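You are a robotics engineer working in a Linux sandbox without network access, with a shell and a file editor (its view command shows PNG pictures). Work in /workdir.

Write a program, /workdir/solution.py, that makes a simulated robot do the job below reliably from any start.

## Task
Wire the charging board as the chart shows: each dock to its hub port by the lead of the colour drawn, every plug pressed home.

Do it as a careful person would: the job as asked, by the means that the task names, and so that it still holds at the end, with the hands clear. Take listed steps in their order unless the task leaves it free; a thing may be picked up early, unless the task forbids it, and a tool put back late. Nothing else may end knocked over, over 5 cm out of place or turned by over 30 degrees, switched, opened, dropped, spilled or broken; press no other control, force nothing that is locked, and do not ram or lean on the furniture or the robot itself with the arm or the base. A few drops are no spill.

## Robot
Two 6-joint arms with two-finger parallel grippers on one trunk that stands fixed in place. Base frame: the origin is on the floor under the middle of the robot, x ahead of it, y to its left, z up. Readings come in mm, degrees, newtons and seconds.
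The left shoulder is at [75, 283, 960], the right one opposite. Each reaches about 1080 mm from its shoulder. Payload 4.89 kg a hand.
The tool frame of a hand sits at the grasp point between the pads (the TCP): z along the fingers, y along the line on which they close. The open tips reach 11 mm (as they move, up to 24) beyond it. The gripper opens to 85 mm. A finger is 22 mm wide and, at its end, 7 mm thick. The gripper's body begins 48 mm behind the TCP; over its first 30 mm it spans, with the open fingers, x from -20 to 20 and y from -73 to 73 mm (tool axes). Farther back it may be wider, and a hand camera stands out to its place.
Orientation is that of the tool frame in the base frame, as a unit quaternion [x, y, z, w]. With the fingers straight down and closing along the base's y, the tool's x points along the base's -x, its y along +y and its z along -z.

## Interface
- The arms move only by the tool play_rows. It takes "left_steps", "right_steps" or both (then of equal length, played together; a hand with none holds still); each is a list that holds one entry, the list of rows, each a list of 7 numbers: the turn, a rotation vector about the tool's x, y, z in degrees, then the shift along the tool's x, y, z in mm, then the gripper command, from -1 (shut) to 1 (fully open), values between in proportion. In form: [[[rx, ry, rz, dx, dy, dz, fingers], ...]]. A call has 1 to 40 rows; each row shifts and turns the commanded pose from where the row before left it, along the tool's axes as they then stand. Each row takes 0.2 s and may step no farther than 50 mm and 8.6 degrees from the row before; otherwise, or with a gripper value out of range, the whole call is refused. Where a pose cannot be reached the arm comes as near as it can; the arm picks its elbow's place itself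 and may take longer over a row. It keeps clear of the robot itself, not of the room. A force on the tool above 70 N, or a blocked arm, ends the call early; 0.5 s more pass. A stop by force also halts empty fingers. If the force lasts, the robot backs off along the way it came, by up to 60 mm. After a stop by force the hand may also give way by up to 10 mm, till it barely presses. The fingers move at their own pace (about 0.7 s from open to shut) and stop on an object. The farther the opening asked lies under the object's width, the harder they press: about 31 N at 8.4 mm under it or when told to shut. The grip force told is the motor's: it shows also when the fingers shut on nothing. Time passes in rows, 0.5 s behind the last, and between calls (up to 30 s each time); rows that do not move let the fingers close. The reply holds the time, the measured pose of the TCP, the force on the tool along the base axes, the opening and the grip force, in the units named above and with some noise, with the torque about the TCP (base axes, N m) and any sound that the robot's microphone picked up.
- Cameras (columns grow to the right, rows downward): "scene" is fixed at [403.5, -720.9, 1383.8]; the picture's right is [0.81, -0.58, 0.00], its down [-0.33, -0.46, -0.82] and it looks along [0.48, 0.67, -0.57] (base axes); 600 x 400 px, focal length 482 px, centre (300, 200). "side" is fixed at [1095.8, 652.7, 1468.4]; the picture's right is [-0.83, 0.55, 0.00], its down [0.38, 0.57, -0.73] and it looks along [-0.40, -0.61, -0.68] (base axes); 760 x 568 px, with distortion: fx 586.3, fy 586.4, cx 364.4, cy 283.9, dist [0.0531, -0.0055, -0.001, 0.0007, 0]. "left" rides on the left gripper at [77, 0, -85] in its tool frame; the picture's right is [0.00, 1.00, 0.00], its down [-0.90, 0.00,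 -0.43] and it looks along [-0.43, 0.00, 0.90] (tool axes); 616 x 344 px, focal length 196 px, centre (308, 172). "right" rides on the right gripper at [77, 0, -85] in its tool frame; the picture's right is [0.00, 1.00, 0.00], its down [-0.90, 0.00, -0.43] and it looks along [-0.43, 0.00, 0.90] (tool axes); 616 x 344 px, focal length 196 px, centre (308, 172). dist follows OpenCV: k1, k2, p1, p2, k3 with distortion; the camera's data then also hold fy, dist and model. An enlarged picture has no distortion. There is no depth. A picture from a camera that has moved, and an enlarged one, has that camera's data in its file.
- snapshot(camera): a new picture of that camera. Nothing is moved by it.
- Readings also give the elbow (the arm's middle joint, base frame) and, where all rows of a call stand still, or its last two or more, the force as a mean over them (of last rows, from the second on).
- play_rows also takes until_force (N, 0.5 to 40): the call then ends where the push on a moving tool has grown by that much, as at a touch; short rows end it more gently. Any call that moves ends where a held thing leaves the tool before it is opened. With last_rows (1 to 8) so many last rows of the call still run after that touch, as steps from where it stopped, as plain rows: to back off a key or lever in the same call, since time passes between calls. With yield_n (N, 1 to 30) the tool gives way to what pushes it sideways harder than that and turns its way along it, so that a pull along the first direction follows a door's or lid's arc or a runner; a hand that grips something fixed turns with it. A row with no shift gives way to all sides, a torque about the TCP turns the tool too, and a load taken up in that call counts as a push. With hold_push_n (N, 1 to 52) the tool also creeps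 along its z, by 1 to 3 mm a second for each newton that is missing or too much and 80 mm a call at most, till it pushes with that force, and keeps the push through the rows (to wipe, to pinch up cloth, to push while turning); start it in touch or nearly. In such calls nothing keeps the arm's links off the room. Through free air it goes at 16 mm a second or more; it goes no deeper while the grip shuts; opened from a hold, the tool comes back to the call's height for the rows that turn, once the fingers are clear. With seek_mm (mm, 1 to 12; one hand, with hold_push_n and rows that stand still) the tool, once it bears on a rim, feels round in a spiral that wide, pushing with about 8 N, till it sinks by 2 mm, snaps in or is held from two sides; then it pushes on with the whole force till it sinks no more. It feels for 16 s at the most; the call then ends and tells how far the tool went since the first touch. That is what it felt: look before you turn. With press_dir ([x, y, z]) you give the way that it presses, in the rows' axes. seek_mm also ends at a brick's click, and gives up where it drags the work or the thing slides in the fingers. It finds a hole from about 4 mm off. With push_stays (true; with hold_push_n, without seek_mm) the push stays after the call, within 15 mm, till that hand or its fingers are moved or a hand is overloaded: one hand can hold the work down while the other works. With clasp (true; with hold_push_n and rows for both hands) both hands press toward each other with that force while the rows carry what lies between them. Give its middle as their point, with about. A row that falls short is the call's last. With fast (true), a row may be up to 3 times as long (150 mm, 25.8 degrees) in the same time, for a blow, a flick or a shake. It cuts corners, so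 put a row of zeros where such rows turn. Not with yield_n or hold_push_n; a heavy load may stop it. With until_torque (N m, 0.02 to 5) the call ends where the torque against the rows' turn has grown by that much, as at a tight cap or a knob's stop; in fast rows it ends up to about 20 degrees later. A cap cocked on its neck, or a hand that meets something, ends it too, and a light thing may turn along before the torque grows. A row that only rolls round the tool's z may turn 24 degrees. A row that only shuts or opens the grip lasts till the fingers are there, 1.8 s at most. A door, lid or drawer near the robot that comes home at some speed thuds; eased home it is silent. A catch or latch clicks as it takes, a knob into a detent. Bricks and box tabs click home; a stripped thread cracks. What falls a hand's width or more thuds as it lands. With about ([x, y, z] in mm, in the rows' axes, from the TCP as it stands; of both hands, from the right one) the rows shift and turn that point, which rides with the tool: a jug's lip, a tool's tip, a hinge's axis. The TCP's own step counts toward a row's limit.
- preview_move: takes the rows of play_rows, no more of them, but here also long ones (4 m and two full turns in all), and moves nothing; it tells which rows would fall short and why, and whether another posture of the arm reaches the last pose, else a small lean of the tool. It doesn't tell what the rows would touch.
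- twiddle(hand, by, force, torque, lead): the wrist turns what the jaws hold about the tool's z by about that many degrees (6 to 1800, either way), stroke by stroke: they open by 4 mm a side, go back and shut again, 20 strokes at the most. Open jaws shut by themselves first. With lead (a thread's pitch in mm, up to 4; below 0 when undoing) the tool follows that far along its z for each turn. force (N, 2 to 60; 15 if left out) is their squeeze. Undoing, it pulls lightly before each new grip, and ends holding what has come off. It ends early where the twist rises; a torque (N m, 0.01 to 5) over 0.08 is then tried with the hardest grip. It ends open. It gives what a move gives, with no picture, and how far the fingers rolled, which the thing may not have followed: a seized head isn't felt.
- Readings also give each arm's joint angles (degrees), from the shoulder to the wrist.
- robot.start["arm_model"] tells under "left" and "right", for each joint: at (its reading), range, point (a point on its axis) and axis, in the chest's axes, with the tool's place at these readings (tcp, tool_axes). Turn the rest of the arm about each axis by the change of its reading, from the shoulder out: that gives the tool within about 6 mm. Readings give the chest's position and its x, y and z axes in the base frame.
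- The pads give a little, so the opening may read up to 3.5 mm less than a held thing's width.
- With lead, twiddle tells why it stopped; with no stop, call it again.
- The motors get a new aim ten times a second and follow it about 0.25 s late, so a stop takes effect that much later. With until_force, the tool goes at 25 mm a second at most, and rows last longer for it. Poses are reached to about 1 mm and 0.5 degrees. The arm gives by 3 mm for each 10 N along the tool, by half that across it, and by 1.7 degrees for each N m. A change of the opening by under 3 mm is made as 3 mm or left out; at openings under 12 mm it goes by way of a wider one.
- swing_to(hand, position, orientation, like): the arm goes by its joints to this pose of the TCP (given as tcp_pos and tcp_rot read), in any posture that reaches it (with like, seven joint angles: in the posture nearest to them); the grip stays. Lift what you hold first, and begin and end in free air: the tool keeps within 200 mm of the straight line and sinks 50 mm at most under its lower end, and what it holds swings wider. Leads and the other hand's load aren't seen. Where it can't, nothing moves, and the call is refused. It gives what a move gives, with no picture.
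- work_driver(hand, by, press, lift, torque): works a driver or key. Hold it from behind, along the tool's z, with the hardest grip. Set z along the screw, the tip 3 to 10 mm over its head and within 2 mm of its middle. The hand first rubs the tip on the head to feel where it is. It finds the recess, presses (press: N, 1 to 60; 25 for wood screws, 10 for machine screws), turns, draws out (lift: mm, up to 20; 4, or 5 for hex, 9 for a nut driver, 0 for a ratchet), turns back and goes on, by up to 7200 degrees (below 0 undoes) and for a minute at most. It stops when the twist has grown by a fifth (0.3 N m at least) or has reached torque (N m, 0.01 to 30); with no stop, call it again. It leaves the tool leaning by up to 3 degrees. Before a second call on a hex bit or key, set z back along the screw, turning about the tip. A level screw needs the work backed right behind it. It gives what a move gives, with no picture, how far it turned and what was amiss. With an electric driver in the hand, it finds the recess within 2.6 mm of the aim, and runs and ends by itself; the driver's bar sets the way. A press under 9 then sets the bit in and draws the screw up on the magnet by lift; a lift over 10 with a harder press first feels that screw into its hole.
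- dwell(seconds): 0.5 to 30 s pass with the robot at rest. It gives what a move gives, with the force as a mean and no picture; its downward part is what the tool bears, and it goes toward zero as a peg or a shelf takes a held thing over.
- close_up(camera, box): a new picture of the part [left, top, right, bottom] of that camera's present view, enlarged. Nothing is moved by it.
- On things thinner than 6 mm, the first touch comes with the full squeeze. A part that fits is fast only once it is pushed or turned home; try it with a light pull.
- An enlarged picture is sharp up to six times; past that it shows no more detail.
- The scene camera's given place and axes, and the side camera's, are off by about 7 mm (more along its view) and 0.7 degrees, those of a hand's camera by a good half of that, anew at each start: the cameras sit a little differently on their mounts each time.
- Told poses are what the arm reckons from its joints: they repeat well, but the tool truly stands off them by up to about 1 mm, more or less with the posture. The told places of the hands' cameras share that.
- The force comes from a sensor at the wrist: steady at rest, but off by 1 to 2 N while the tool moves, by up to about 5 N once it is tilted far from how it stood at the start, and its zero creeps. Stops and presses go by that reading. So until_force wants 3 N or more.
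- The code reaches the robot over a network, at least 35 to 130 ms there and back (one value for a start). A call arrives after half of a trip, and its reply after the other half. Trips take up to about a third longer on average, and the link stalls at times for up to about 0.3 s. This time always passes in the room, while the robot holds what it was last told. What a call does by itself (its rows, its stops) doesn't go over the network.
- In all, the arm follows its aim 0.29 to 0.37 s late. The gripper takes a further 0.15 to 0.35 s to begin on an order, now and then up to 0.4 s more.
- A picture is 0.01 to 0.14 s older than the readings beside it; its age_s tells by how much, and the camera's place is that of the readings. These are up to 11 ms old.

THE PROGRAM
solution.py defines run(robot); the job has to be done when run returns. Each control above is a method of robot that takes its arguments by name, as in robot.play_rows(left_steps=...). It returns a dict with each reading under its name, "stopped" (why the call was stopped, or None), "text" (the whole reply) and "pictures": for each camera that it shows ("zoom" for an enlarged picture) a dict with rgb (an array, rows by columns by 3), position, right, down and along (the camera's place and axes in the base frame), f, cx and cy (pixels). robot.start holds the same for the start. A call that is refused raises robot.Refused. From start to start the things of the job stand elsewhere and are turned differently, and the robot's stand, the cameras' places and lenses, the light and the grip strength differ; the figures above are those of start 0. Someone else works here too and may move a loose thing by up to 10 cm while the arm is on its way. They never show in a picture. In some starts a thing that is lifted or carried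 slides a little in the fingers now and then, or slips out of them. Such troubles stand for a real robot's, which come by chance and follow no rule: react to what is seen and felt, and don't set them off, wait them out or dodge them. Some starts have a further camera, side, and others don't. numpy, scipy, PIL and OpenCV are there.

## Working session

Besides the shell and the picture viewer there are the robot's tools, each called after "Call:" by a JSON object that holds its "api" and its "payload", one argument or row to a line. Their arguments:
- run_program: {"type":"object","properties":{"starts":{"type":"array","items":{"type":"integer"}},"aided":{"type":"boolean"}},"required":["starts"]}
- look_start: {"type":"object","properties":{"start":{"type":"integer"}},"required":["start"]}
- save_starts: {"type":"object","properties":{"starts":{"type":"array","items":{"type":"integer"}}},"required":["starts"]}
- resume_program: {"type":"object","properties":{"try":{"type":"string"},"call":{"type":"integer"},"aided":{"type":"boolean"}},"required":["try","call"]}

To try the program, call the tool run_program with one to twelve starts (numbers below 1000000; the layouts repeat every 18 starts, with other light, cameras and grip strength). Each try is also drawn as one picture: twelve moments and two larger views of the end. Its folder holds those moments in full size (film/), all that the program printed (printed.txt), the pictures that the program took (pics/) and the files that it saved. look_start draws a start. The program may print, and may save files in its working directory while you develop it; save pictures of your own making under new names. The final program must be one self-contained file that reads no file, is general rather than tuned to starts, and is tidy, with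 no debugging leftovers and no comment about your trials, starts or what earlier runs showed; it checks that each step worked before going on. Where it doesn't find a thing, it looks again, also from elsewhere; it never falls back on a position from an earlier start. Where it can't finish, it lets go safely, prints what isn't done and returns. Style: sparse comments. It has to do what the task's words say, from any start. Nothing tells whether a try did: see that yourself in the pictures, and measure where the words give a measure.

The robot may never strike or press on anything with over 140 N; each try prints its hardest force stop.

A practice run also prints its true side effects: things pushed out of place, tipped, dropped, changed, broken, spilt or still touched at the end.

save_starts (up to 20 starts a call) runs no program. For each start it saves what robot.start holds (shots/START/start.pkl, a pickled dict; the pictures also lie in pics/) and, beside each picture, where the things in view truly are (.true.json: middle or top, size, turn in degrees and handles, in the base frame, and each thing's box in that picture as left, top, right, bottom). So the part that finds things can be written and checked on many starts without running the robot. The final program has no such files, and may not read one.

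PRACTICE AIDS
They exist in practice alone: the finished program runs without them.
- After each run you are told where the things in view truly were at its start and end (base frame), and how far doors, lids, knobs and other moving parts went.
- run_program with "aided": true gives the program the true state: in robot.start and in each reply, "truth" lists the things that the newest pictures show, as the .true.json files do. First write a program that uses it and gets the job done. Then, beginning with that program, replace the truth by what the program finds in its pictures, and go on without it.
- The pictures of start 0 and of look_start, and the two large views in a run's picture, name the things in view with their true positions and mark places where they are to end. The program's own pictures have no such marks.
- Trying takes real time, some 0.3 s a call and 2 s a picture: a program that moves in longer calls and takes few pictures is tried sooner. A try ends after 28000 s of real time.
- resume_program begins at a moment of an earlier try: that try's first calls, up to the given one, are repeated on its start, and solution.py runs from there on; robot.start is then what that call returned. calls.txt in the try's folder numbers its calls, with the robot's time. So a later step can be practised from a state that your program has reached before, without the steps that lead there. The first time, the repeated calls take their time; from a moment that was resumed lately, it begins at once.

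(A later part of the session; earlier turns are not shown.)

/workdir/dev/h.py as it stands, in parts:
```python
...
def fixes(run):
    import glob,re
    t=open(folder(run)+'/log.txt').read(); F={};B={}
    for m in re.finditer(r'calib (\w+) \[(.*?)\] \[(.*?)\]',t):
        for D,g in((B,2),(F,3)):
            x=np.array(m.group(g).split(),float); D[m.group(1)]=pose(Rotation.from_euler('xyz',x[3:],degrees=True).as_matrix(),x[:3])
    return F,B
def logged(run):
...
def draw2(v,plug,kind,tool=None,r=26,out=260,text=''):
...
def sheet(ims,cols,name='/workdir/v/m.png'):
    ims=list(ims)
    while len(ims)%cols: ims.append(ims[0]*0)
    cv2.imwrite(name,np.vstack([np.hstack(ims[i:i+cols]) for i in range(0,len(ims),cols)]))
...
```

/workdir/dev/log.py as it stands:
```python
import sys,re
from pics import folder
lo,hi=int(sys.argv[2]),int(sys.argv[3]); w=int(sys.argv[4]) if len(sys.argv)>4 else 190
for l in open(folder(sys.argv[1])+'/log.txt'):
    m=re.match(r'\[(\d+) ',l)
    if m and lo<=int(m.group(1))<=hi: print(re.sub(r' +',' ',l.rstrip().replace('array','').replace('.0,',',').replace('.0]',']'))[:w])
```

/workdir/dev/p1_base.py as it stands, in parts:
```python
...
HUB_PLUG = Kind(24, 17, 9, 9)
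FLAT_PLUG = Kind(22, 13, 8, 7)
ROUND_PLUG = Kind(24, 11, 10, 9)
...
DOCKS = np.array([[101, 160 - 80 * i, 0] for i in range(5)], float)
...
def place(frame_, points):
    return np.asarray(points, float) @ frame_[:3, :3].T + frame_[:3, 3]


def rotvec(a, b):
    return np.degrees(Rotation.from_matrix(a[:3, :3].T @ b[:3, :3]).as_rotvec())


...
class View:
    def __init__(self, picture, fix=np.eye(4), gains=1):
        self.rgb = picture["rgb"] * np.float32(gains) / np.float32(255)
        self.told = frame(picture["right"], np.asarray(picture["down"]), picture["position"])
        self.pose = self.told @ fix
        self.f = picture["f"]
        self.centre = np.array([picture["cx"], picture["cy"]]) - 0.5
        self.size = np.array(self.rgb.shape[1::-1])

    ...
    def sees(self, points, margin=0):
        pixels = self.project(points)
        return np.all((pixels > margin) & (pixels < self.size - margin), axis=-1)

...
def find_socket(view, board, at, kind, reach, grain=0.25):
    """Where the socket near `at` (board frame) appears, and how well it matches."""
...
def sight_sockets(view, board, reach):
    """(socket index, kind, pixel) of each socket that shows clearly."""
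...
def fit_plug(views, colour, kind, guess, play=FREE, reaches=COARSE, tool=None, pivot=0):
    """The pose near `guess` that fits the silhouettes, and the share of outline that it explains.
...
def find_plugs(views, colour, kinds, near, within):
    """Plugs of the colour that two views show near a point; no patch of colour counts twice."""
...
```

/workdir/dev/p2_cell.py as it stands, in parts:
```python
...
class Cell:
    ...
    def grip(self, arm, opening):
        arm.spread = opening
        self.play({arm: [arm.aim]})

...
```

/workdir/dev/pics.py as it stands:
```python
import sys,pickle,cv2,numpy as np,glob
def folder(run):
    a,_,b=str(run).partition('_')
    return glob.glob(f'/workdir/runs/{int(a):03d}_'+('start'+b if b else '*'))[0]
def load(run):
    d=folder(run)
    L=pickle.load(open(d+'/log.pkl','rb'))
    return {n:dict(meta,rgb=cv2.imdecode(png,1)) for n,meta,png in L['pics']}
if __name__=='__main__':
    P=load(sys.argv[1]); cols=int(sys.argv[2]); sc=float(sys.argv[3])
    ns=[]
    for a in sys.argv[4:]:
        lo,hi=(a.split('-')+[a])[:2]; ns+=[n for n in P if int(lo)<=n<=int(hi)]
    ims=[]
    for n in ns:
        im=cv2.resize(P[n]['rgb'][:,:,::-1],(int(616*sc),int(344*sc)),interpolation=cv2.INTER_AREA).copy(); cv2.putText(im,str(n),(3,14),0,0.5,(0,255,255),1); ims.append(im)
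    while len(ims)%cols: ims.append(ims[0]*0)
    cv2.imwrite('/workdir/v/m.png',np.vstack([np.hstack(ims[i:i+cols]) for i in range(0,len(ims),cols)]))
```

```bash
cd /workdir && cat dev/p9_debug.py dev/h.py dev/ed.py dev/build.sh; python dev/log.py 49_396 0 40 200
```

```text
# ======================= development wrapper
import pickle, time, traceback, functools
np.set_printoptions(precision=2, suppress=True, linewidth=170)
class Spy:
    def __init__(s, robot):
        s.r = robot; s.start = robot.start; s.Refused = robot.Refused; s.n = 0; s.t = robot.start['time']; s.truth = {}; s.pics = 0; s.last = robot.start
    def __getattr__(s, name):
        def call(**kw):
            reply = getattr(s.r, name)(**kw)
            s.n += 1; s.t = reply.get('time', s.t)
            if name in ('play_rows', 'dwell'): s.last = reply
            if reply.get('truth') and name in ('snapshot', 'close_up'):
                s.truth = reply['truth']
            for pic in reply.get('pictures', {}).values():
                s.pics += 1
                LOG['pics'].append((s.n, {k: v for k, v in pic.items() if k != 'rgb'}, cv2.imencode('.png', pic['rgb'])[1]))
            for line_ in reply['text'].split('\n'):
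                if 'heard' in line_ or 'reach' in line_: say('   ~', line_[:200])
            if reply.get('stopped') and 'as much as was asked' not in reply['stopped']: say('   felt' if 'seek_mm' in kw else '   STOP', reply['stopped'][:200])
            return reply
        return call
LOG = {'pics': [], 'fits': [], 'states': {}}
SPY = None
def say(*a):
    print(f'[{SPY.n} {SPY.t:.0f}s]' if SPY else '', *a)
def six(T):
    return np.concatenate([T[:3, 3], Rotation.from_matrix(T[:3, :3]).as_euler('xyz', degrees=True)])
def wrap(obj, name, after=None, before=None):
    g = globals() if obj is None else None
    f = g[name] if g else getattr(obj, name)
    def w(*a, **k):
        if before: before(*a, **k)
        r = f(*a, **k)
        if after: after(r, *a, **k)
        return r
    if g: g[name] = w
    else: setattr(obj, name, w)
def truths(colour):
    return [(t['size'][0], t['centre'], t.get('yaw'), t.get('tilt')) for t in (SPY.truth or []) if t['name'] == colour + ' plug']
def mid(kind, plug):
    return place(plug, [(kind.metal - RELIEF) / 2, 0, 0])
def ginfo(h):
    return f'grip {h.grip[:3,3]} slant {h.slant:.1f} over {h.overhang:.1f} fit {int(h.fit_to_start)}{int(h.fit_to_press)}'
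for n_ in ('pick_up', 'take_hanging', 'plug_in', 'let_hang', 'unplug', 'regrip', 'seek', 'lay_down', 'stir', 'press_again'):
    if hasattr(Job, n_):
        wrap(Job, n_, before=lambda s, x, *a, n_=n_, **k: say('==', n_, getattr(x, 'name', ''), getattr(x, 'colour', '') or (x.hold.lead.colour if getattr(x, 'hold', None) else '')))
wrap(Job, 'calibrate', after=lambda r, s, arm: say('calib', arm.name, six(arm.board), six(arm.fix), arm.gains))
wrap(None, 'find_plugs', after=lambda r, views, colour, *a: say('find_plugs', [(p.kind.width, mid(p.kind, p.pose), round(np.degrees(np.arctan2(p.pose[1, 1], p.pose[0, 1]))), p.pose[2, :2], round(float(p.score), 2), round(float(facing(views, colour, p.kind, p.pose)), 2)) for p in r], truths(colour)))
_fit = refit
def refit(views, colour, kind, guess, play, tool=None, pivot=0):
    r = _fit(views, colour, kind, guess, play, tool, pivot)
    say('  fit', len(views), colour, kind.width, 'moved', six(inv(guess) @ r[0]), 'score %.2f cov %.2f' % (r[1], coverage(views[0], colour, kind, r[0])), *([mid(kind, r[0]), 'tilt %.1f' % np.degrees(np.arccos(-r[0][2, 0])), truths(colour)] if len(views) > 1 else []))
    LOG['fits'].append(dict(n=SPY.n, views=[(v.n, v.pose) for v in views], gains=[v.gains for v in views], colour=colour, kind=tuple(kind), guess=guess, play=play, pivot=pivot, reaches=WIDE, tool=tool, out=r))
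    return r
_pr = Job.standing
def _proud(view, arm, lead, end, yaw=0):
    r = _pr(view, arm, lead, end, yaw); say('  proud', lead.colour, end.socket, r and np.array(r)); return r
Job.standing = staticmethod(_proud)
wrap(Job, 'approach', before=lambda s, arm, goal, st: say('  stance', arm.name, 'cost %.0f yaw' % st.cost, st.yaw, 'watch', st.watch is not None and angles(st.watch)))
_hg = Job.hanging_grasps
def _hanging(s, holder, end, seen):
    r = list(_hg(s, holder, end, seen))
    say('  options', [(round(c), k.width, round(u, 2), angles(straightened(p, u) @ grasp(k, SLANT)).round().tolist()) for c, k, p, u in sorted(r, key=lambda o: o[0])[:4]]); return r
Job.hanging_grasps = _hanging
wrap(Job, 'seek', after=lambda r, s, arm, w: say('  sought', w, 'tip', place(inv(arm.board) @ arm.tool, arm.hold.tip) - arm.hold.end.socket))
wrap(Job, 'check_grip', after=lambda r, s, arm, *a: say('  ', arm.name, 'open', arm.opening, SPY.last[arm.name + '_gripper_force'], ginfo(arm.hold)))
def _pushed(r, s, arm, by, force, nudge=0):
    e = (arm.tool - arm.aim)[:3, 3]
    extra = ''
    if arm.hold:
        h = arm.hold
        extra = f'tip {place(inv(arm.board) @ arm.tool @ h.grip, (h.kind.length / 2 + h.kind.metal) * X) - h.end.socket}'
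    say('  push', force, r, 'nudge', nudge, 'tool', arm.tool[:3, 3], 'err', e, 'F', SPY.last[arm.name + '_wrist_force'], extra)
wrap(Cell, 'push', after=_pushed)
_fs = find_socket
def find_socket(view, board, at, kind, reach, grain=0.25):
    r = _fs(view, board, at, kind, reach, grain)
    if grain != 0.25: say('  socket', at, 'off', r[0] - at, 'score %.2f' % r[1])
    return r
wrap(Job, 'survey', after=lambda r, s, ls: say('survey', [(l.colour, l.spot) for l in ls]))
wrap(Job, 'inspect', before=lambda s: say('== inspect'), after=lambda r, s: say('inspected', [(l.colour, l.hub.state, l.dock.state) for l in s.leads]))
_vinit = View.__init__
def _view(s, *a):
    _vinit(s, *a); s.n = SPY.n; s.gains = a[2] if len(a) > 2 else 1
View.__init__ = _view
def dump_state(job):
    def end(e): return (tuple(e.kind), e.socket, e.state, e.doubts)
    return dict(board=job.board, leads=[(l.colour, end(l.hub), end(l.dock), {k: v for k, v in vars(l).items() if k not in ('colour', 'hub', 'dock', 'ends', 'picks')}) for l in job.leads],
                arms=[({k: v for k, v in vars(a).items() if k != 'hold'}, a.hold and (a.hold.lead.colour, a.hold.end is a.hold.lead.dock, tuple(a.hold.kind), a.hold.grip, a.hold.doubtful)) for a in job.arms])
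def load_state(robot, st):
    job = Job.__new__(Job); job.robot = robot; job.board = st['board']; job.blocks = BLOCKS; job.sounds = set(); job.leads = []; job.arms = []
    def end(t):
        e = End(Kind(*t[0]), t[1]); e.state = t[2]; e.doubts = t[3] if len(t) > 3 else int(t[2] == STARTED); return e
    for c, h, d, rest in st['leads']:
        l = Lead(c, end(h), end(d)); vars(l).update(rest); job.leads.append(l)
    for d, h in st['arms']:
        a = Arm.__new__(Arm); vars(a).update(d); a.hold = None
        if h:
            l = next(l for l in job.leads if l.colour == h[0]); a.hold = Hold(l, l.ends[h[1]], Kind(*h[2]), h[3]); a.hold.doubtful = h[4]
        job.arms.append(a)
    return job
for n_ in ('step', 'inspect'):
    wrap(Job, n_, before=lambda s, *a: LOG['states'].__setitem__(SPY.n, pickle.dumps(dump_state(s))))
def traced(name):
    f = getattr(Job, name)
    def w(*a, **k):
        try: return f(*a, **k)
        except Setback: raise
        except Exception:
            traceback.print_exc(file=__import__('sys').stdout); raise
    setattr(Job, name, w)
for n_ in ('prepare', 'survey', 'step', 'inspect', 'empty_hands'): traced(n_)
wrap(Job, 'hoist', after=lambda r, s, arm: say('  hoisted', place(inv(s.board) @ arm.tool, arm.hold.grip[:3, 3]), angles(arm.tool)))
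wrap(Cell, 'grip', after=lambda r, s, arm, o: o == 0 and say('  shut', arm.opening))
wrap(Job, 'plan_pinch', after=lambda r, s, arm, lead: say('  pinch', r[:3, 3], angles(r)))
wrap(Job, 'plan_pick', after=lambda r, s, arm, lead: r and say('  pick', 'hub' if r.end is lead.hub else 'dock', 'cost %.1f slant %d open %.1f' % (r.cost, r.slant, r.opening), 'width', r.kind.width, 'roll %.2f' % r.plug[2, 1], 'tool', angles(unrolled(r.plug) @ r.offset)))
_init = Setback.__init__
def _setback(s, *a):
    say('!! setback', *a); _init(s, *a)
    LOG['n'] = LOG.get('n', 0) + 1
    if LOG['n'] == MAXSET + 1: raise RuntimeError('too many setbacks')
MAXSET = 14
Setback.__init__ = _setback
def final_pics(spy):
    spy.close_up(camera='scene', box=[150, 110, 450, 310])
_run = run
def run(robot):
    global SPY
    SPY = Spy(robot)
    t0 = time.process_time()
    import sys, re
    real, sys.stdout = sys.stdout, open('log.txt', 'w', buffering=1)
    try:
        _run(SPY)
    except Exception:
        traceback.print_exc(file=__import__('sys').stdout)
    try: final_pics(SPY)
    except Exception: traceback.print_exc(file=__import__('sys').stdout)
    say('END pics', SPY.pics, 'cpu %.0f' % (time.process_time() - t0))
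    pickle.dump(LOG, open('log.pkl', 'wb'))
    sys.stdout.close(); sys.stdout = real
    for l in open('log.txt'):
        if re.search(r'setback|heard: [^s]|STOP|Error|not done|all leads|giving up|END|== (let_hang|unplug|regrip|lay_down|stir|press_again)|reach', l): print(l.rstrip()[:130])
import sys,pickle,time
sys.path.insert(0,'/workdir/dev')
from pics import load,folder
exec(open('/workdir/dev/p1_base.py').read()+open('/workdir/dev/p2_cell.py').read()+open('/workdir/dev/p3_job.py').read())
np.set_printoptions(precision=2,suppress=True,linewidth=150)
def six(T): return np.concatenate([T[:3, 3], Rotation.from_matrix(T[:3, :3]).as_euler('xyz', degrees=True)])
def draw(v,plug,kind,r=30,out=400):
    c=v.project(plug[:3,3]); k=out/(2*r*v.scale(plug[:3,3]))
    M=np.array([[k,0,out/2-k*c[0]],[0,k,out/2-k*c[1]]])
    im=cv2.warpAffine((v.rgb*255).astype(np.uint8),M,(out,out),flags=cv2.INTER_CUBIC)
    pts,_=outline(v,plug,kind)
    for p in v.project(pts): cv2.circle(im,tuple(int(x) for x in np.round(M@[*p,1])),1,(255,255,0),-1)
    return im[:,:,::-1]
def fixes(run):
    import glob,re
    t=open(folder(run)+'/log.txt').read(); F={};B={}
    for m in re.finditer(r'calib (\w+) \[(.*?)\] \[(.*?)\]',t):
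        for D,g in((B,2),(F,3)):
            x=np.array(m.group(g).split(),float); D[m.group(1)]=pose(Rotation.from_euler('xyz',x[3:],degrees=True).as_matrix(),x[:3])
    return F,B
def logged(run):
    import glob
    L=pickle.load(open(folder(run)+'/log.pkl','rb')); P=load(run)
    for f in L['fits']:
        vs=[]
        for (n,T),g in zip(f['views'],f.get('gains',[1,1])):
            v=View(P[n],np.eye(4),g); v.pose=T; v.n=n; vs.append(v)
        f['views']=vs; f['kind']=Kind(*f['kind'])
    return L['fits']
def draw2(v,plug,kind,tool=None,r=26,out=260,text=''):
    c=v.project(plug[:3,3]); k=out/(2*r*v.scale(plug[:3,3]))
    M=np.array([[k,0,out/2-k*c[0]],[0,k,out/2-k*c[1]]])
    im=cv2.warpAffine((v.rgb**0.7*255).astype(np.uint8),M,(out,out),flags=cv2.INTER_CUBIC)
    pts,_=outline(v,plug,kind)
    keep=clear_of_fingers(pts,v.eye,tool,kind.width) if tool is not None and len(pts) else np.ones(len(pts),bool)
    for p,g in zip(v.project(pts),keep): cv2.circle(im,tuple(int(x) for x in np.round(M@[*p,1])),1 if g else 0,(255,255,0) if g else (0,255,255),-1)
    cv2.putText(im,text,(2,12),0,0.42,(255,255,255),1)
    return im[:,:,::-1]
def sheet(ims,cols,name='/workdir/v/m.png'):
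    ims=list(ims)
    while len(ims)%cols: ims.append(ims[0]*0)
    cv2.imwrite(name,np.vstack([np.hstack(ims[i:i+cols]) for i in range(0,len(ims),cols)]))
def state(run,call):
    src=open('/workdir/dev/p9_debug.py').read()
    exec(src[src.index('def load_state'):src.index("for n_ in ('step', 'inspect')")],globals())
    L=pickle.load(open(folder(run)+'/log.pkl','rb'))
    return load_state(None,pickle.loads(L['states'][call]))
class F:
    def __init__(s,p): s.p='/workdir/dev/'+p; s.s=open(s.p).read()
    def sub(s,a,b):
        assert s.s.count(a)==1,(s.s.count(a),a)
        s.s=s.s.replace(a,b); s.save(); return s
    def between(s,a,b,new):
        i=s.s.index(a); j=s.s.index(b,i); s.s=s.s[:i]+new+s.s[j:]; s.save(); return s
    def save(s): open(s.p,'w').write(s.s)
p1,p2,p3,p9=F('p1_base.py'),F('p2_cell.py'),F('p3_job.py'),F('p9_debug.py')
#!/bin/sh
cd /workdir
if [ "$1" = clean ]; then cat dev/p1_base.py dev/p2_cell.py dev/p3_job.py > solution.py
else cat dev/p1_base.py dev/p2_cell.py dev/p3_job.py dev/p9_debug.py $@ > solution.py; fi
python -c "import ast;ast.parse(open('solution.py').read())"
[8 20s] calib right [763.67 -51.84 784.47 0. 0. 0.01] [ 1.8 -2.51 5.5 -0.09 -0.37 -0.05] [0.96 0.99 1.04]
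[18 44s] calib left [763.07 -11.37 784.25 0. 0. 0.1 ] [-0.19 0.59 -0.31 0.62 0.03 0.27] [0.95 1. 1.05]
[22 54s] survey [('red', ([ 665.52, -205.5 , 743.85])), ('orange', ([947.95, 230.47, 743.85])), ('green', ([665.3 , 175.96, 743.85])), ('blue', ([ 918.23, -273.23, 743.85])), ('purple', ([790.55, 239.
[22 54s] == pick_up blue
[27 60s] find_plugs [(17, ([ 917.69, -272.76, 744.9 ]), -174, ([-0.01, 0.06]), 0.87, 1.0), (13, ([ 959.86, -268.65, 744.29]), -175, ([-0.02, -0.12]), 0.9, 1.0)] []
[27 60s] pick hub cost 0.0 slant 35 open 28.9 width 17 roll 0.00 tool [-84.27 -54.64 0. ]
[29 67s] fit 1 blue 17 moved [ 0.08 0.17 -0. -0. -0. -0.04] score 0.88 cov 1.00
[31 70s] push 4 False nudge [-0.95 0.27 -0. ] tool [ 919. -289.9 762.4] err [0.69 0.1 1.62] F [1.9, -0.4, 3.2]
[32 71s] shut 16.8
[33 71s] fit 1 blue 17 moved [ 0.01 0.43 -0. 0. -0. -0.03] score 0.78 cov 1.00
[33 71s] right open 16.8 30.7 grip [-4.41 -0.43 24.76] slant 35.0 over -3.8 fit 11
[35 80s] hoisted [ 19.91 -440.18 375.73] [ -99.93 -109.9 0.12]
[35 80s] == take_hanging right blue
[40 97s] find_plugs [] []
```

```bash
cd /workdir && cat > dev/t80.py <<'E'
exec(open('/workdir/dev/h.py').read())
run=sys.argv[1]
F,B=fixes(run); P=load(run)
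for n in sorted(P)[:14]:
    p=P[n]
    best=None
    for name in F:
        v=View(p,F[name]); f=sight_sockets(v,B[name],4)
        if best is None or len(f)>len(best[1]): best=(name,f,v)
    name,f,v=best
    print(n,name,len(f),[(round(find_socket(v,B[name],d,FLAT_PLUG,4)[1],2),round(find_socket(v,B[name],d,ROUND_PLUG,4)[1],2)) if v.sees(place(B[name],d),12) else None for d in DOCKS])
E
python dev/t80.py 49_396 | sed 's/np.float32//g; s/np.float64//g'; python dev/pics.py 49_396 3 0.7 1-18
```

```text
2 right 4 [((0.24), 0.0), (0.0, 0.0), (0.0, 0.0), (0.0, 0.0), (0.0, 0.0)]
4 left 6 [(0.0, 0.0), (0.0, 0.0), ((0.98), (0.68)), ((0.71), (0.97)), ((0.99), (0.69))]
6 right 4 [None, (0.0, 0.0), (0.0, (0.25)), ((0.23), 0.0), None]
8 left 10 [((0.94), (0.76)), ((0.72), (0.95)), ((0.98), (0.69)), ((0.72), (0.98)), ((0.99), (0.67))]
10 right 0 [None, None, None, None, None]
12 left 10 [((0.97), (0.72)), ((0.76), (0.98)), ((0.98), (0.69)), ((0.76), (0.98)), ((0.98), (0.7))]
14 left 10 [((0.99), (0.69)), ((0.72), (0.99)), ((0.99), (0.68)), ((0.73), (0.99)), ((0.99), (0.69))]
16 left 8 [None, ((0.72), (1.0)), ((0.99), (0.7)), ((0.73), (0.99)), None]
18 left 10 [((0.99), (0.67)), ((0.73), (0.99)), ((0.99), (0.71)), ((0.74), (0.97)), ((0.96), (0.76))]
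20 left 1 [((0.99), (0.69)), None, None, None, None]
22 right 0 [None, None, None, None, (0.0, 0.0)]
24 right 0 [None, None, None, None, (0.0, 0.0)]
25 right 0 [None, None, None, None, None]
27 right 0 [None, None, None, None, None]
```

View /workdir/v/m.png

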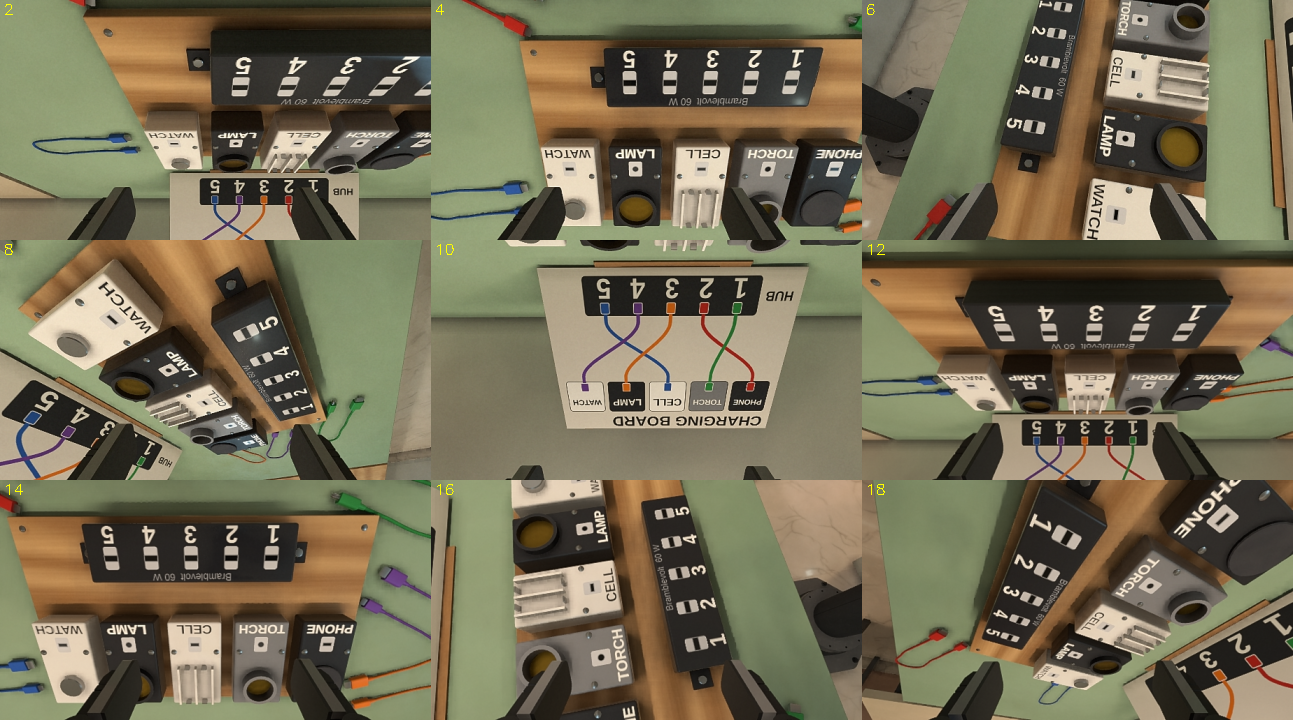

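```bash
cd /workdir && grep -h -E "calib|chart|setback|== " $(python -c "
import sys; sys.path.insert(0,'dev')
from pics import folder; print(folder('49_396'))")/log.txt | cut -c1-140 | head -60; python - <<'E'
import glob,re,numpy as np,sys
sys.path.insert(0,'/workdir/dev')
from pics import folder
import os
base=os.path.dirname(folder('49_396'))
print(base)
bad=[];n=0
for f in sorted(glob.glob(os.path.dirname(base)+'/**/log.txt',recursive=True)):
    t=open(f).read()
    m=re.findall(r'calib (\w+) \[(.*?)\]',t)
    if len(m)>=2:
        a,b=[np.array(x[1].split(),float) for x in m[:2]]
        n+=1
        if np.abs(a-b)[:3].max()>2.5: print(f,a,b)
print(n)
E
```

```text
[8 20s] calib right [763.67 -51.84 784.47   0.     0.     0.01] [ 1.8  -2.51  5.5  -0.09 -0.37 -0.05] [0.96 0.99 1.04]
chart: red from dock 1 to port 2
chart: orange from dock 4 to port 3
chart: green from dock 2 to port 1
chart: blue from dock 3 to port 5
chart: purple from dock 5 to port 4
[18 44s] calib left [763.07 -11.37 784.25   0.     0.     0.1 ] [-0.19  0.59 -0.31  0.62  0.03  0.27] [0.95 1.   1.05]
[22 54s] == pick_up  blue
[35 80s] == take_hanging right blue
[45 104s] !! setback the blue plug is not where it was
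[45 104s] == take_hanging right blue
[56 126s] == plug_in left blue
[67 167s] == plug_in right blue
[82 192s] == pick_up  orange
[95 220s] == take_hanging left orange
[106 244s] == plug_in right orange
[118 284s] == plug_in left orange
[132 309s] == pick_up  green
[145 335s] == take_hanging left green
[156 358s] == let_hang right green
[158 361s] == take_hanging left green
[169 385s] == let_hang right green
[171 388s] == take_hanging left green
[179 407s] !! setback the green plug is not where it was
[179 407s] == lay_down left green
[184 422s] == pick_up  green
[203 456s] == take_hanging left green
[214 480s] == let_hang left green
[218 512s] == take_hanging right green
[229 533s] == let_hang left green
[231 535s] == take_hanging right green
[242 556s] == let_hang left green
[244 558s] == take_hanging right green
[255 580s] == let_hang left green
[257 582s] == lay_down right green
[262 598s] == pick_up  green
[264 600s] == stir  green
[268 609s] == pick_up  green
[282 634s] == take_hanging right green
[293 658s] == let_hang right green
[297 691s] == take_hanging left green
[308 713s] == let_hang left green
[312 745s] == take_hanging right green
[323 765s] == let_hang left green
[325 768s] == lay_down right green
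[334 790s] == pick_up  green
[347 809s] == take_hanging right green
[358 831s] == let_hang left green
[360 835s] == take_hanging right green
[371 856s] == let_hang left green
[373 859s] == take_hanging right green
[384 880s] == let_hang left green
[386 882s] == lay_down right green
[391 898s] == pick_up  green
[393 899s] == stir  green
[399 911s] == lay_down right green
[404 929s] == pick_up  green
[418 951s] == take_hanging right green
[429 976s] == let_hang right green
[433 1008s] == take_hanging left green
/workdir/runs
/workdir/runs/049_start396/log.txt [ 7.6367e+02 -5.1840e+01  7.8447e+02  0.0000e+00  0.0000e+00  1.0000e-02] [ 7.6307e+02 -1.1370e+01  7.8425e+02  0.0000e+00  0.0000e+00  1.0000e-01]
127
```

```bash
cd /workdir && python dev/log.py 49_396 56 82 170 | grep -v "fit "; python dev/log.py 49_396 106 132 170 | grep -v "fit "; ls runs/049_start396 runs/049_start396/pics | head -30
```

```text
[56 126s] == plug_in left blue
[57 141s] stance left cost 0 yaw 0 watch [80. 50. -0.]
[59 155s] socket [101. 0. 0.] off [ 0.35 -0.07 0. ] score 0.99
[60 155s] socket [101. 0. 0.] off [ 3.89 -3.6 0. ] score 0.21
[63 159s] push 11 True nudge [-0.42 -0.12 -0. ] tool [857.5 -10.5 818.6] err [1.08 0.57 0. ] F [0.5, -0.4, 1.5] tip [ 1.42 0.01 -4.18]
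[64 161s] ~ heard: snap
[64 161s] push 22 True nudge 0 tool [857.8 -10.6 814.6] err [1.38 0.47 0. ] F [0.4, -0.3, 2] tip [ 1.65 -0.01 -8.2 ]
[65 163s] push 24 True nudge 0 tool [857.4 -10.6 814.4] err [0.98 0.47 0. ] F [-0.1, -0.6, 3.4] tip [ 1.66 -0.02 -8.31]
[67 167s] == plug_in right blue
[67 167s] stance right cost 0 yaw 0 watch [-68. 50. 0.]
[69 172s] socket [ 0. -84. 0.] off [0. 0. 0.] score 0.00
[70 172s] socket [ 0. -84. 0.] off [0.2 0.71 0. ] score 0.95
[73 176s] push 11 False nudge [ 0.35 0.44 -0. ] tool [ 744.7 -136.6 804.3] err [ 0.7 -1.49 -0.12] F [2.3, 0.6, -0.3] tip [ -0.4 -0.42 -18.14]
[74 178s] push 22 True nudge 0 tool [ 744.7 -136.8 803. ] err [ 0.7 -1.69 0. ] F [2.7, 1.1, 1.5] tip [ -0.16 -0.38 -19.32]
[75 180s] push 24 True nudge 0 tool [ 744.4 -137. 802.9] err [ 0.4 -1.89 0. ] F [2.8, 0.5, 3.1] tip [ -0.38 -0.46 -19.38]
[76 180s] proud blue [ 0. -84. 0.] [-10.64 0.87]
[82 192s] survey [('red', ([ 665.82, -205.43, 743.85])), ('orange', ([948.03, 230.15, 743.85])), ('green', ([665.34, 176.08, 743.85])), ('purple', ([790.75, 239.61, 743.8
[82 192s] == pick_up orange
[106 244s] == plug_in right orange
[107 259s] stance right cost 56 yaw 0 watch [-80. 50. 0.]
[109 272s] socket [101. -80. 0.] off [0. 0. 0.] score 0.00
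[110 272s] socket [101. -80. 0.] off [0.2 0.5 0. ] score 0.71
[113 277s] push 11 True nudge [-0.12 0.34 -0. ] tool [ 863. -132.4 813.7] err [ 2.31 -0.1 0. ] F [2.4, 1.1, -0.1] tip [ 1.02 0.02 -6.21]
[114 279s] push 22 True nudge 0 tool [ 863.1 -131.9 813.4] err [2.41 0.4 0. ] F [2.1, 0.3, 1.6] tip [ 1.19 0.16 -6.5 ]
[115 281s] push 24 True nudge 0 tool [ 862.8 -131.9 813.4] err [2.11 0.4 0. ] F [2.9, 0.5, 2.9] tip [ 0.98 0.16 -6.5 ]
[116 281s] proud orange [101. -80. 0.] [-0.28 0.38]
[118 284s] == plug_in left orange
[118 284s] stance left cost 9 yaw 0 watch [68. 50. -0.]
[120 290s] socket [0. 0. 0.] off [-0.03 0.21 0. ] score 0.94
[121 290s] socket [0. 0. 0.] off [-0.31 -0.37 0. ] score 0.88
[124 294s] push 11 True nudge [-0.11 -0.34 0. ] tool [744.5 -10.8 818.7] err [0.71 1.67 0. ] F [-0.9, -0.4, -2] tip [ 0.61 0.5 -4.41]
[125 296s] ~ heard: snap
[125 296s] push 22 True nudge 0 tool [745.2 -10.8 813.4] err [1.41 1.67 0. ] F [-0.3, 0.2, 0.7] tip [ 1.46 0.23 -9.63]
[126 298s] push 24 True nudge 0 tool [745.5 -10.9 813.2] err [1.71 1.57 0. ] F [0.4, -0.1, 1.9] tip [ 1.93 0.33 -9.75]
[132 309s] survey [('red', ([ 665.18, -205.2 , 743.85])), ('green', ([665.4 , 176.36, 743.85])), ('purple', ([790.8 , 239.67, 743.85]))]
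[132 309s] == pick_up green
runs/049_start396:
calls.txt
film
film.png
log.pkl
log.txt
pics
printed.txt
solution.py

runs/049_start396/pics:
000_left.json
000_left.png
000_right.json
000_right.png
000_scene.json
000_scene.png
000_side.json
000_side.png
003_zoom.json
003_zoom.png
005_zoom.json
005_zoom.png
008_zoom.json
008_zoom.png
011_zoom.json
011_zoom.png
013_zoom.json
013_zoom.png
016_zoom.json
```

```bash
cd /workdir && cat > dev/t81.py <<'E'
exec(open('/workdir/dev/h.py').read())
import glob,re,os
for d in sorted(glob.glob('/workdir/runs/04[79]_start*')):
    run=str(int(os.path.basename(d)[:3]))+'_'+d.split('start')[1]
    t=open(d+'/log.txt').read()
    ns=[int(x) for x in re.findall(r'\[(\d+) \d+s\] calib',t)]
    F,B=fixes(run); P=load(run)
    out=[]
    for name,hi in zip(('right','left'),ns):
        c=np.zeros(10,int); first=None
        for n in sorted(P):
            if hi-8<n<=hi:
                f=sight_sockets(View(P[n],F[name]),B[name],4)
                first=first if first is not None else (sum(i<5 for i,_,_ in f),sum(i>=5 for i,_,_ in f))
                for i,k,_ in f: c[i]+=1
        out.append((''.join(map(str,c)),first))
    print(run,out)
E
python dev/t81.py
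```

```text
47_366 [('4444434443', (5, 5)), ('4444434443', (5, 5))]
47_367 [('4444434443', (5, 5)), ('4444434443', (5, 5))]
47_368 [('4444434443', (5, 5)), ('4444434443', (5, 5))]
47_369 [('4444434443', (5, 5)), ('4444434443', (5, 5))]
47_370 [('4444434443', (5, 5)), ('4444434443', (5, 5))]
47_371 [('4444434443', (5, 5)), ('4444434443', (5, 5))]
47_372 [('4444434443', (5, 5)), ('4444434443', (5, 5))]
47_373 [('4444434443', (5, 5)), ('4444434443', (5, 5))]
47_374 [('4444434443', (5, 5)), ('4444434443', (5, 5))]
47_375 [('4444434443', (5, 5)), ('4444434443', (5, 5))]
47_376 [('4444434443', (5, 5)), ('4444434443', (5, 5))]
47_377 [('4444434443', (5, 5)), ('4444434443', (5, 5))]
49_396 [('4444000000', (4, 0)), ('4444434443', (5, 5))]
49_397 [('4444434443', (5, 5)), ('4444434443', (5, 5))]
49_398 [('4444434443', (5, 5)), ('4444434443', (5, 5))]
49_399 [('4444434443', (5, 5)), ('4444434443', (5, 5))]
49_400 [('4444434443', (5, 5)), ('4444434443', (5, 5))]
49_401 [('4444424443', (5, 5)), ('4444434443', (5, 5))]
49_404 [('4444434443', (5, 5)), ('4444434443', (5, 5))]
49_407 [('4444434443', (5, 5)), ('4444434443', (5, 5))]
49_410 [('4444434443', (5, 5)), ('4444434443', (5, 5))]
49_411 [('4444434443', (5, 5)), ('4444434443', (5, 5))]
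49_428 [('4444434443', (5, 5)), ('4444434443', (5, 5))]
49_446 [('4444434443', (5, 5)), ('4444434443', (5, 5))]
```

```bash
cd /workdir && for d in runs/047_* runs/049_*; do case $d in *396) continue;; esac; grep -B5 -h "== let_hang" $d/log.txt | grep -E "open|options|let_hang" | cut -c1-150 | sed "s|^|${d#runs/} |"; done | cut -c1-175 | head -70
```

```text
047_start366 [139 334s]   options [(32, 17, 0, [119.0, 36.0, 0.0]), (62, 17, 0.5, [119.0, 35.0, 0.0]), (92, 17, 1, [119.0, 35.0, 0.0])]
047_start366 [145 342s]    right open 18.9 22.6 grip [ 2.83  0.86 20.62] slant 35.5 over -4.5 fit 00
047_start366 [145 342s] == let_hang right green
047_start368 [223 528s] == let_hang left red
047_start371 [142 340s]   options [(28, 17, 0, [114.0, 36.0, 0.0]), (58, 17, 0.5, [114.0, 35.0, 0.0]), (88, 17, 1, [114.0, 35.0, 0.0])]
047_start371 [148 348s]    right open 18.2 32.8 grip [ 3.32 -0.12 19.15] slant 34.6 over -3.7 fit 00
047_start371 [148 348s] == let_hang right green
047_start372 [145 329s]   options [(28, 17, 0, [114.0, 36.0, -0.0]), (58, 17, 0.5, [114.0, 35.0, -0.0]), (88, 17, 1, [114.0, 35.0, 0.0])]
047_start372 [151 337s]    right open 18.4 34.9 grip [ 3.99  0.26 19.37] slant 34.9 over -4.2 fit 00
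047_start372 [151 337s] == let_hang right green
047_start373 [139 325s]   options [(27, 17, 0, [113.0, 34.0, 2.0]), (57, 17, 0.5, [113.0, 35.0, 1.0]), (87, 17, 1, [113.0, 35.0, 0.0])]
047_start373 [145 334s]    right open 18.1 38.9 grip [ 3.38  0.36 19.72] slant 35.0 over -4.1 fit 00
047_start373 [145 334s] == let_hang right green
047_start374 [140 327s]   options [(33, 17, 0, [119.0, 34.0, 1.0]), (63, 17, 0.5, [119.0, 35.0, 1.0]), (93, 17, 1, [119.0, 35.0, 0.0])]
047_start374 [146 336s]    right open 18.8 23.6 grip [ 2.69  0.5  20.11] slant 35.0 over -4.0 fit 00
047_start374 [146 336s] == let_hang right green
047_start374 [153 353s]   options [(25, 17, 0, [112.0, 36.0, 2.0]), (55, 17, 0.5, [112.0, 35.0, 1.0]), (85, 17, 1, [112.0, 35.0, 0.0])]
047_start374 [159 362s]    right open 18.3 23.3 grip [ 2.43  0.65 19.32] slant 35.0 over -3.2 fit 00
047_start374 [159 362s] == let_hang right green
047_start375 [97 227s]   options [(23, 10, 0, [97.0, 30.0, -1.0]), (29, 11, 0, [6.0, 36.0, -5.0]), (53, 10, 0.5, [97.0, 32.0, -0.0]), (59, 11, 0.5, [6.0, 35.0, -3.
047_start375 [103 235s]    right open 11.2 29.8 grip [-2.42 -0.64 22.12] slant 34.6 over -2.8 fit 11
047_start375 [103 235s] == let_hang left orange
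047_start377 [140 334s]   options [(29, 17, 0, [115.0, 36.0, 1.0]), (59, 17, 0.5, [115.0, 35.0, 1.0]), (89, 17, 1, [115.0, 35.0, 0.0])]
047_start377 [146 343s]    right open 18.5 24.8 grip [ 1.98  0.41 17.23] slant 34.5 over -1.3 fit 00
047_start377 [146 343s] == let_hang right green
047_start377 [153 360s]   options [(30, 17, 0, [116.0, 33.0, 3.0]), (60, 17, 0.5, [116.0, 34.0, 1.0]), (90, 17, 1, [116.0, 35.0, 0.0])]
047_start377 [159 368s]    right open 18.1 24.8 grip [ 2.85  0.18 17.59] slant 34.4 over -2.1 fit 00
047_start377 [159 368s] == let_hang right green
049_start397 [139 325s]   options [(29, 17, 0, [115.0, 35.0, 0.0]), (59, 17, 0.5, [115.0, 35.0, 0.0]), (89, 17, 1, [115.0, 35.0, 0.0])]
049_start397 [145 334s]    right open 18.5 31.9 grip [ 4.13  0.23 16.78] slant 35.3 over -2.1 fit 00
049_start397 [145 334s] == let_hang right green
049_start397 [152 350s]   options [(24, 17, 0, [111.0, 35.0, 2.0]), (54, 17, 0.5, [111.0, 35.0, 1.0]), (84, 17, 1, [111.0, 35.0, 0.0])]
049_start397 [158 358s]    right open 18.5 31.6 grip [ 3.98 -0.05 16.74] slant 35.1 over -2.0 fit 00
049_start397 [158 358s] == let_hang right green
049_start399 [89 210s]   options [(24, 11, 0, [90.0, 33.0, -1.0]), (31, 10, 0, [0.0, 36.0, -2.0]), (54, 11, 0.5, [90.0, 34.0, -0.0]), (61, 10, 0.5, [0.0, 35.0, -1.
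049_start399 [95 218s]    right open 11.2 39.5 grip [ 3.83  0.88 18.21] slant 35.0 over -3.1 fit 11
049_start399 [95 218s] == let_hang left orange
049_start407 [134 324s]    left open 10.9 27.7 grip [ 4.32 -0.69 17.88] slant 35.0 over -3.2 fit 11
049_start407 [136 325s]    left open 10.9 27.9 grip [ 4.31 -0.57 17.93] slant 35.0 over -3.2 fit 11
049_start407 [136 325s] == let_hang right orange
049_start407 [145 375s]   options [(29, 11, 0, [78.0, 33.0, 31.0]), (47, 11, np.float64(0.4), [78.0, 34.0, 19.0]), (71, 11, np.float64(0.8), [78.0, 35.0, 6.0]), (8
049_start407 [151 384s]    right open 9.1 28.0 grip [ 4.81 -0.19 19.91] slant 35.1 over -5.1 fit 11
049_start407 [151 384s] == let_hang left orange
049_start407 [160 429s]   options [(84, 10, 0, [-108.0, 44.0, 13.0]), (85, 11, 0, [-20.0, 48.0, -9.0]), (115, 11, 0.5, [-19.0, 42.0, -4.0]), (115, 10, 0.5, [-108.0
049_start407 [166 438s]    left open 9.9 27.8 grip [ 1.85  0.02 19.35] slant 35.2 over -2.9 fit 11
049_start407 [166 438s] == let_hang right orange
049_start428 [295 682s]   options [(46, 8, 0, [-39.0, 33.0, 2.0]), (55, 13, 0, [51.0, 37.0, 2.0]), (76, 8, 0.5, [-39.0, 34.0, 1.0]), (85, 13, 0.5, [51.0, 36.0, 1.0
049_start428 [301 690s]    right open 8.3 29.3 grip [ 2.65 -0.22 19.77] slant 35.5 over -2.7 fit 11
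049_start428 [301 690s] == let_hang left purple
049_start428 [326 765s]   options [(108, 17, 0, [-1.0, 41.0, 1.0]), (138, 17, 0.5, [-1.0, 38.0, 1.0]), (168, 17, 1, [-1.0, 35.0, 0.0])]
049_start428 [332 773s]    left open 16.8 29.2 grip [-0.23 -0.61 21.27] slant 34.6 over -3.4 fit 11
049_start428 [332 773s] == let_hang right purple
049_start446 [251 586s]    left open 8.4 22.2 grip [-1.7   0.54 26.03] slant 35.1 over -5.4 fit 00
049_start446 [251 586s]    left open 8.4 22.2 grip [-1.7   0.54 26.03] slant 35.1 over -5.4 fit 00
049_start446 [251 586s] == let_hang left purple
```

```bash
cd /workdir && python dev/log.py 47_366 126 160 200 | grep -v -E "push|socket" ; cat dev/t74.py
```

```text
[126 299s] find_plugs [(17, ([594.88, 222.55, 743.93]), 18, ([0. , 0.01]), 0.87, 1.0), (11, ([634.97, 235.85, 743.94]), 19, ([-0.02, 0.13]), 0.89, 1.0)] []
[126 299s] pick dock cost 11.1 slant 35 open 22.9 width 11 roll 0.00 tool [109.06 -54.11 0. ]
[128 305s] fit 1 green 11 moved [ 0.28 -0.56 -0. 0.02 0. -0.46] score 0.96 cov 1.00
[131 309s] shut 11.1
[132 309s] fit 1 green 11 moved [-0.42 0.61 -0. -0. 0.01 -0.03] score 0.95 cov 0.99
[132 309s] left open 11.1 22.9 grip [-4.71 -0.61 24.57] slant 35.1 over -3.4 fit 11
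[134 317s] hoisted [ 23.97 353.55 375.3 ] [ 89.92 -109.92 0.45]
[134 317s] == take_hanging left green
[139 334s] find_plugs [(17, ([696.55, 5.58, 984.33]), -151, ([-1. , 0.01]), 0.64, 0.8)] []
[139 334s] options [(32, 17, 0, [119, 36, 0]), (62, 17, 0.5, [119, 35, 0]), (92, 17, 1, [119, 35, 0])]
[142 339s] fit 1 green 17 moved [ 0.03 -2.06 2.32 1.53 -0.05 -1.91] score 0.76 cov 1.00
[144 342s] shut 18.9
[145 342s] fit 1 green 17 moved [ 0.02 -0.86 0.29 0.01 0.04 0.01] score 0.63 cov 0.98
[145 342s] right open 18.9 22.6 grip [ 2.83 0.86 20.62] slant 35.5 over -4.5 fit 00
[145 342s] == let_hang right green
[147 345s] == take_hanging left green
[152 359s] find_plugs [(17, ([696.67, -0.12, 984.15]), -149, ([-1. , 0.02]), 0.67, 0.83)] []
[152 359s] options [(35, 17, 0, [121, 34, 1]), (65, 17, 0.5, [121, 34, 1]), (95, 17, 1, [121, 35, 0])]
[155 364s] fit 1 green 17 moved [ 0.02 -0.01 0.12 -1.45 0.1 -0.08] score 0.94 cov 1.00
[157 368s] shut 17.3
[158 368s] fit 1 green 17 moved [-0.01 -0.89 -0.69 -0. 0.17 0.07] score 0.83 cov 0.97
[158 368s] right open 17.3 23.0 grip [ 1.61 0.89 21.24] slant 34.8 over -4.4 fit 11
[158 368s] == plug_in left green
[159 383s] stance left cost 10 yaw -90 watch [-10. 50. -0.]
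exec(open('/workdir/dev/h.py').read())
ims=[]
for spec in sys.argv[1:]:
    run,ns=spec.split(':'); ns=[int(n) for n in ns.split(',')]
    for x in logged(run):
        if x['n'] in ns and len(x['views'])==1:
            v=x['views'][0]
            ims.append(draw2(v,x['out'][0],x['kind'],x['tool'],r=24,out=300,text=f"{run} {x['n']} {x['out'][1]:.2f}"))
            v2=View.__new__(View); vars(v2).update(vars(v)); v2.rgb=np.repeat(v.masks[x['colour']][...,None],3,2)*0.6
            ims.append(draw2(v2,x['out'][0],x['kind'],x['tool'],r=24,out=300))
sheet(ims,6)
```

```bash
cd /workdir && cat > dev/t82.py <<'E'
exec(open('/workdir/dev/h.py').read())
import re
ims=[]
for spec in sys.argv[1:]:
    run,n=spec.split(':'); n=int(n)
    F,B=fixes(run); P=load(run); L=logged(run)
    conf=[x for x in L if x['n']==n+3][0]; grip=[x for x in L if x['n']==n+6][0]
    g=conf['views'][0]
    gains=pickle.load(open(folder(run)+'/log.pkl','rb'))['fits'][0]['gains'][0]
    ns=[k for k in sorted(P) if k<=n][-2:]
    views=[View(P[k],F['right'],gains) for k in ns]
    seen=find_plugs(views,'green',[HUB_PLUG],conf['guess'][:3,3],50)[0]
    for v,k in zip(views,ns): ims.append(draw2(v,seen.pose,HUB_PLUG,out=300,text=f'{run} {k} {seen.score:.2f}'))
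    ims.append(draw2(g,conf['out'][0],HUB_PLUG,out=300,text='confirm'))
    ims.append(draw2(grip['views'][0],grip['out'][0],HUB_PLUG,grip['tool'],out=300,text='grip'))
    print(run,[round(fit_plug([v],'green',HUB_PLUG,seen.pose,(3,3,3,30,3,3))[1],2) for v in views],[rotvec(seen.pose,fit_plug([v],'green',HUB_PLUG,seen.pose,(3,3,3,30,3,3))[0]) for v in views+[g]])
sheet(ims,4)
E
python dev/t82.py 47_366:139 47_371:142 49_397:139 49_397:152
```

```text
47_366 [np.float32(0.62), np.float32(0.7)] [array([2.68, 0.44, 0.79]), array([ 3.37, -0.15, -0.05]), array([17.24,  0.38,  1.71])]
47_371 [np.float32(0.66), np.float32(0.6)] [array([13.92,  0.08,  0.22]), array([ 9.04, -0.11,  0.07]), array([10.1 ,  0.32,  1.77])]
49_397 [np.float32(0.74), np.float32(0.62)] [array([-12.42,   0.56,   0.37]), array([ 0.41, -0.11, -0.14]), array([12.12,  0.12,  1.06])]
49_397 [np.float32(0.73), np.float32(0.52)] [array([-13.72,   1.35,  -0.42]), array([ 6.07,  0.1 , -0.01]), array([-10.59,   0.53,  -1.58])]
```

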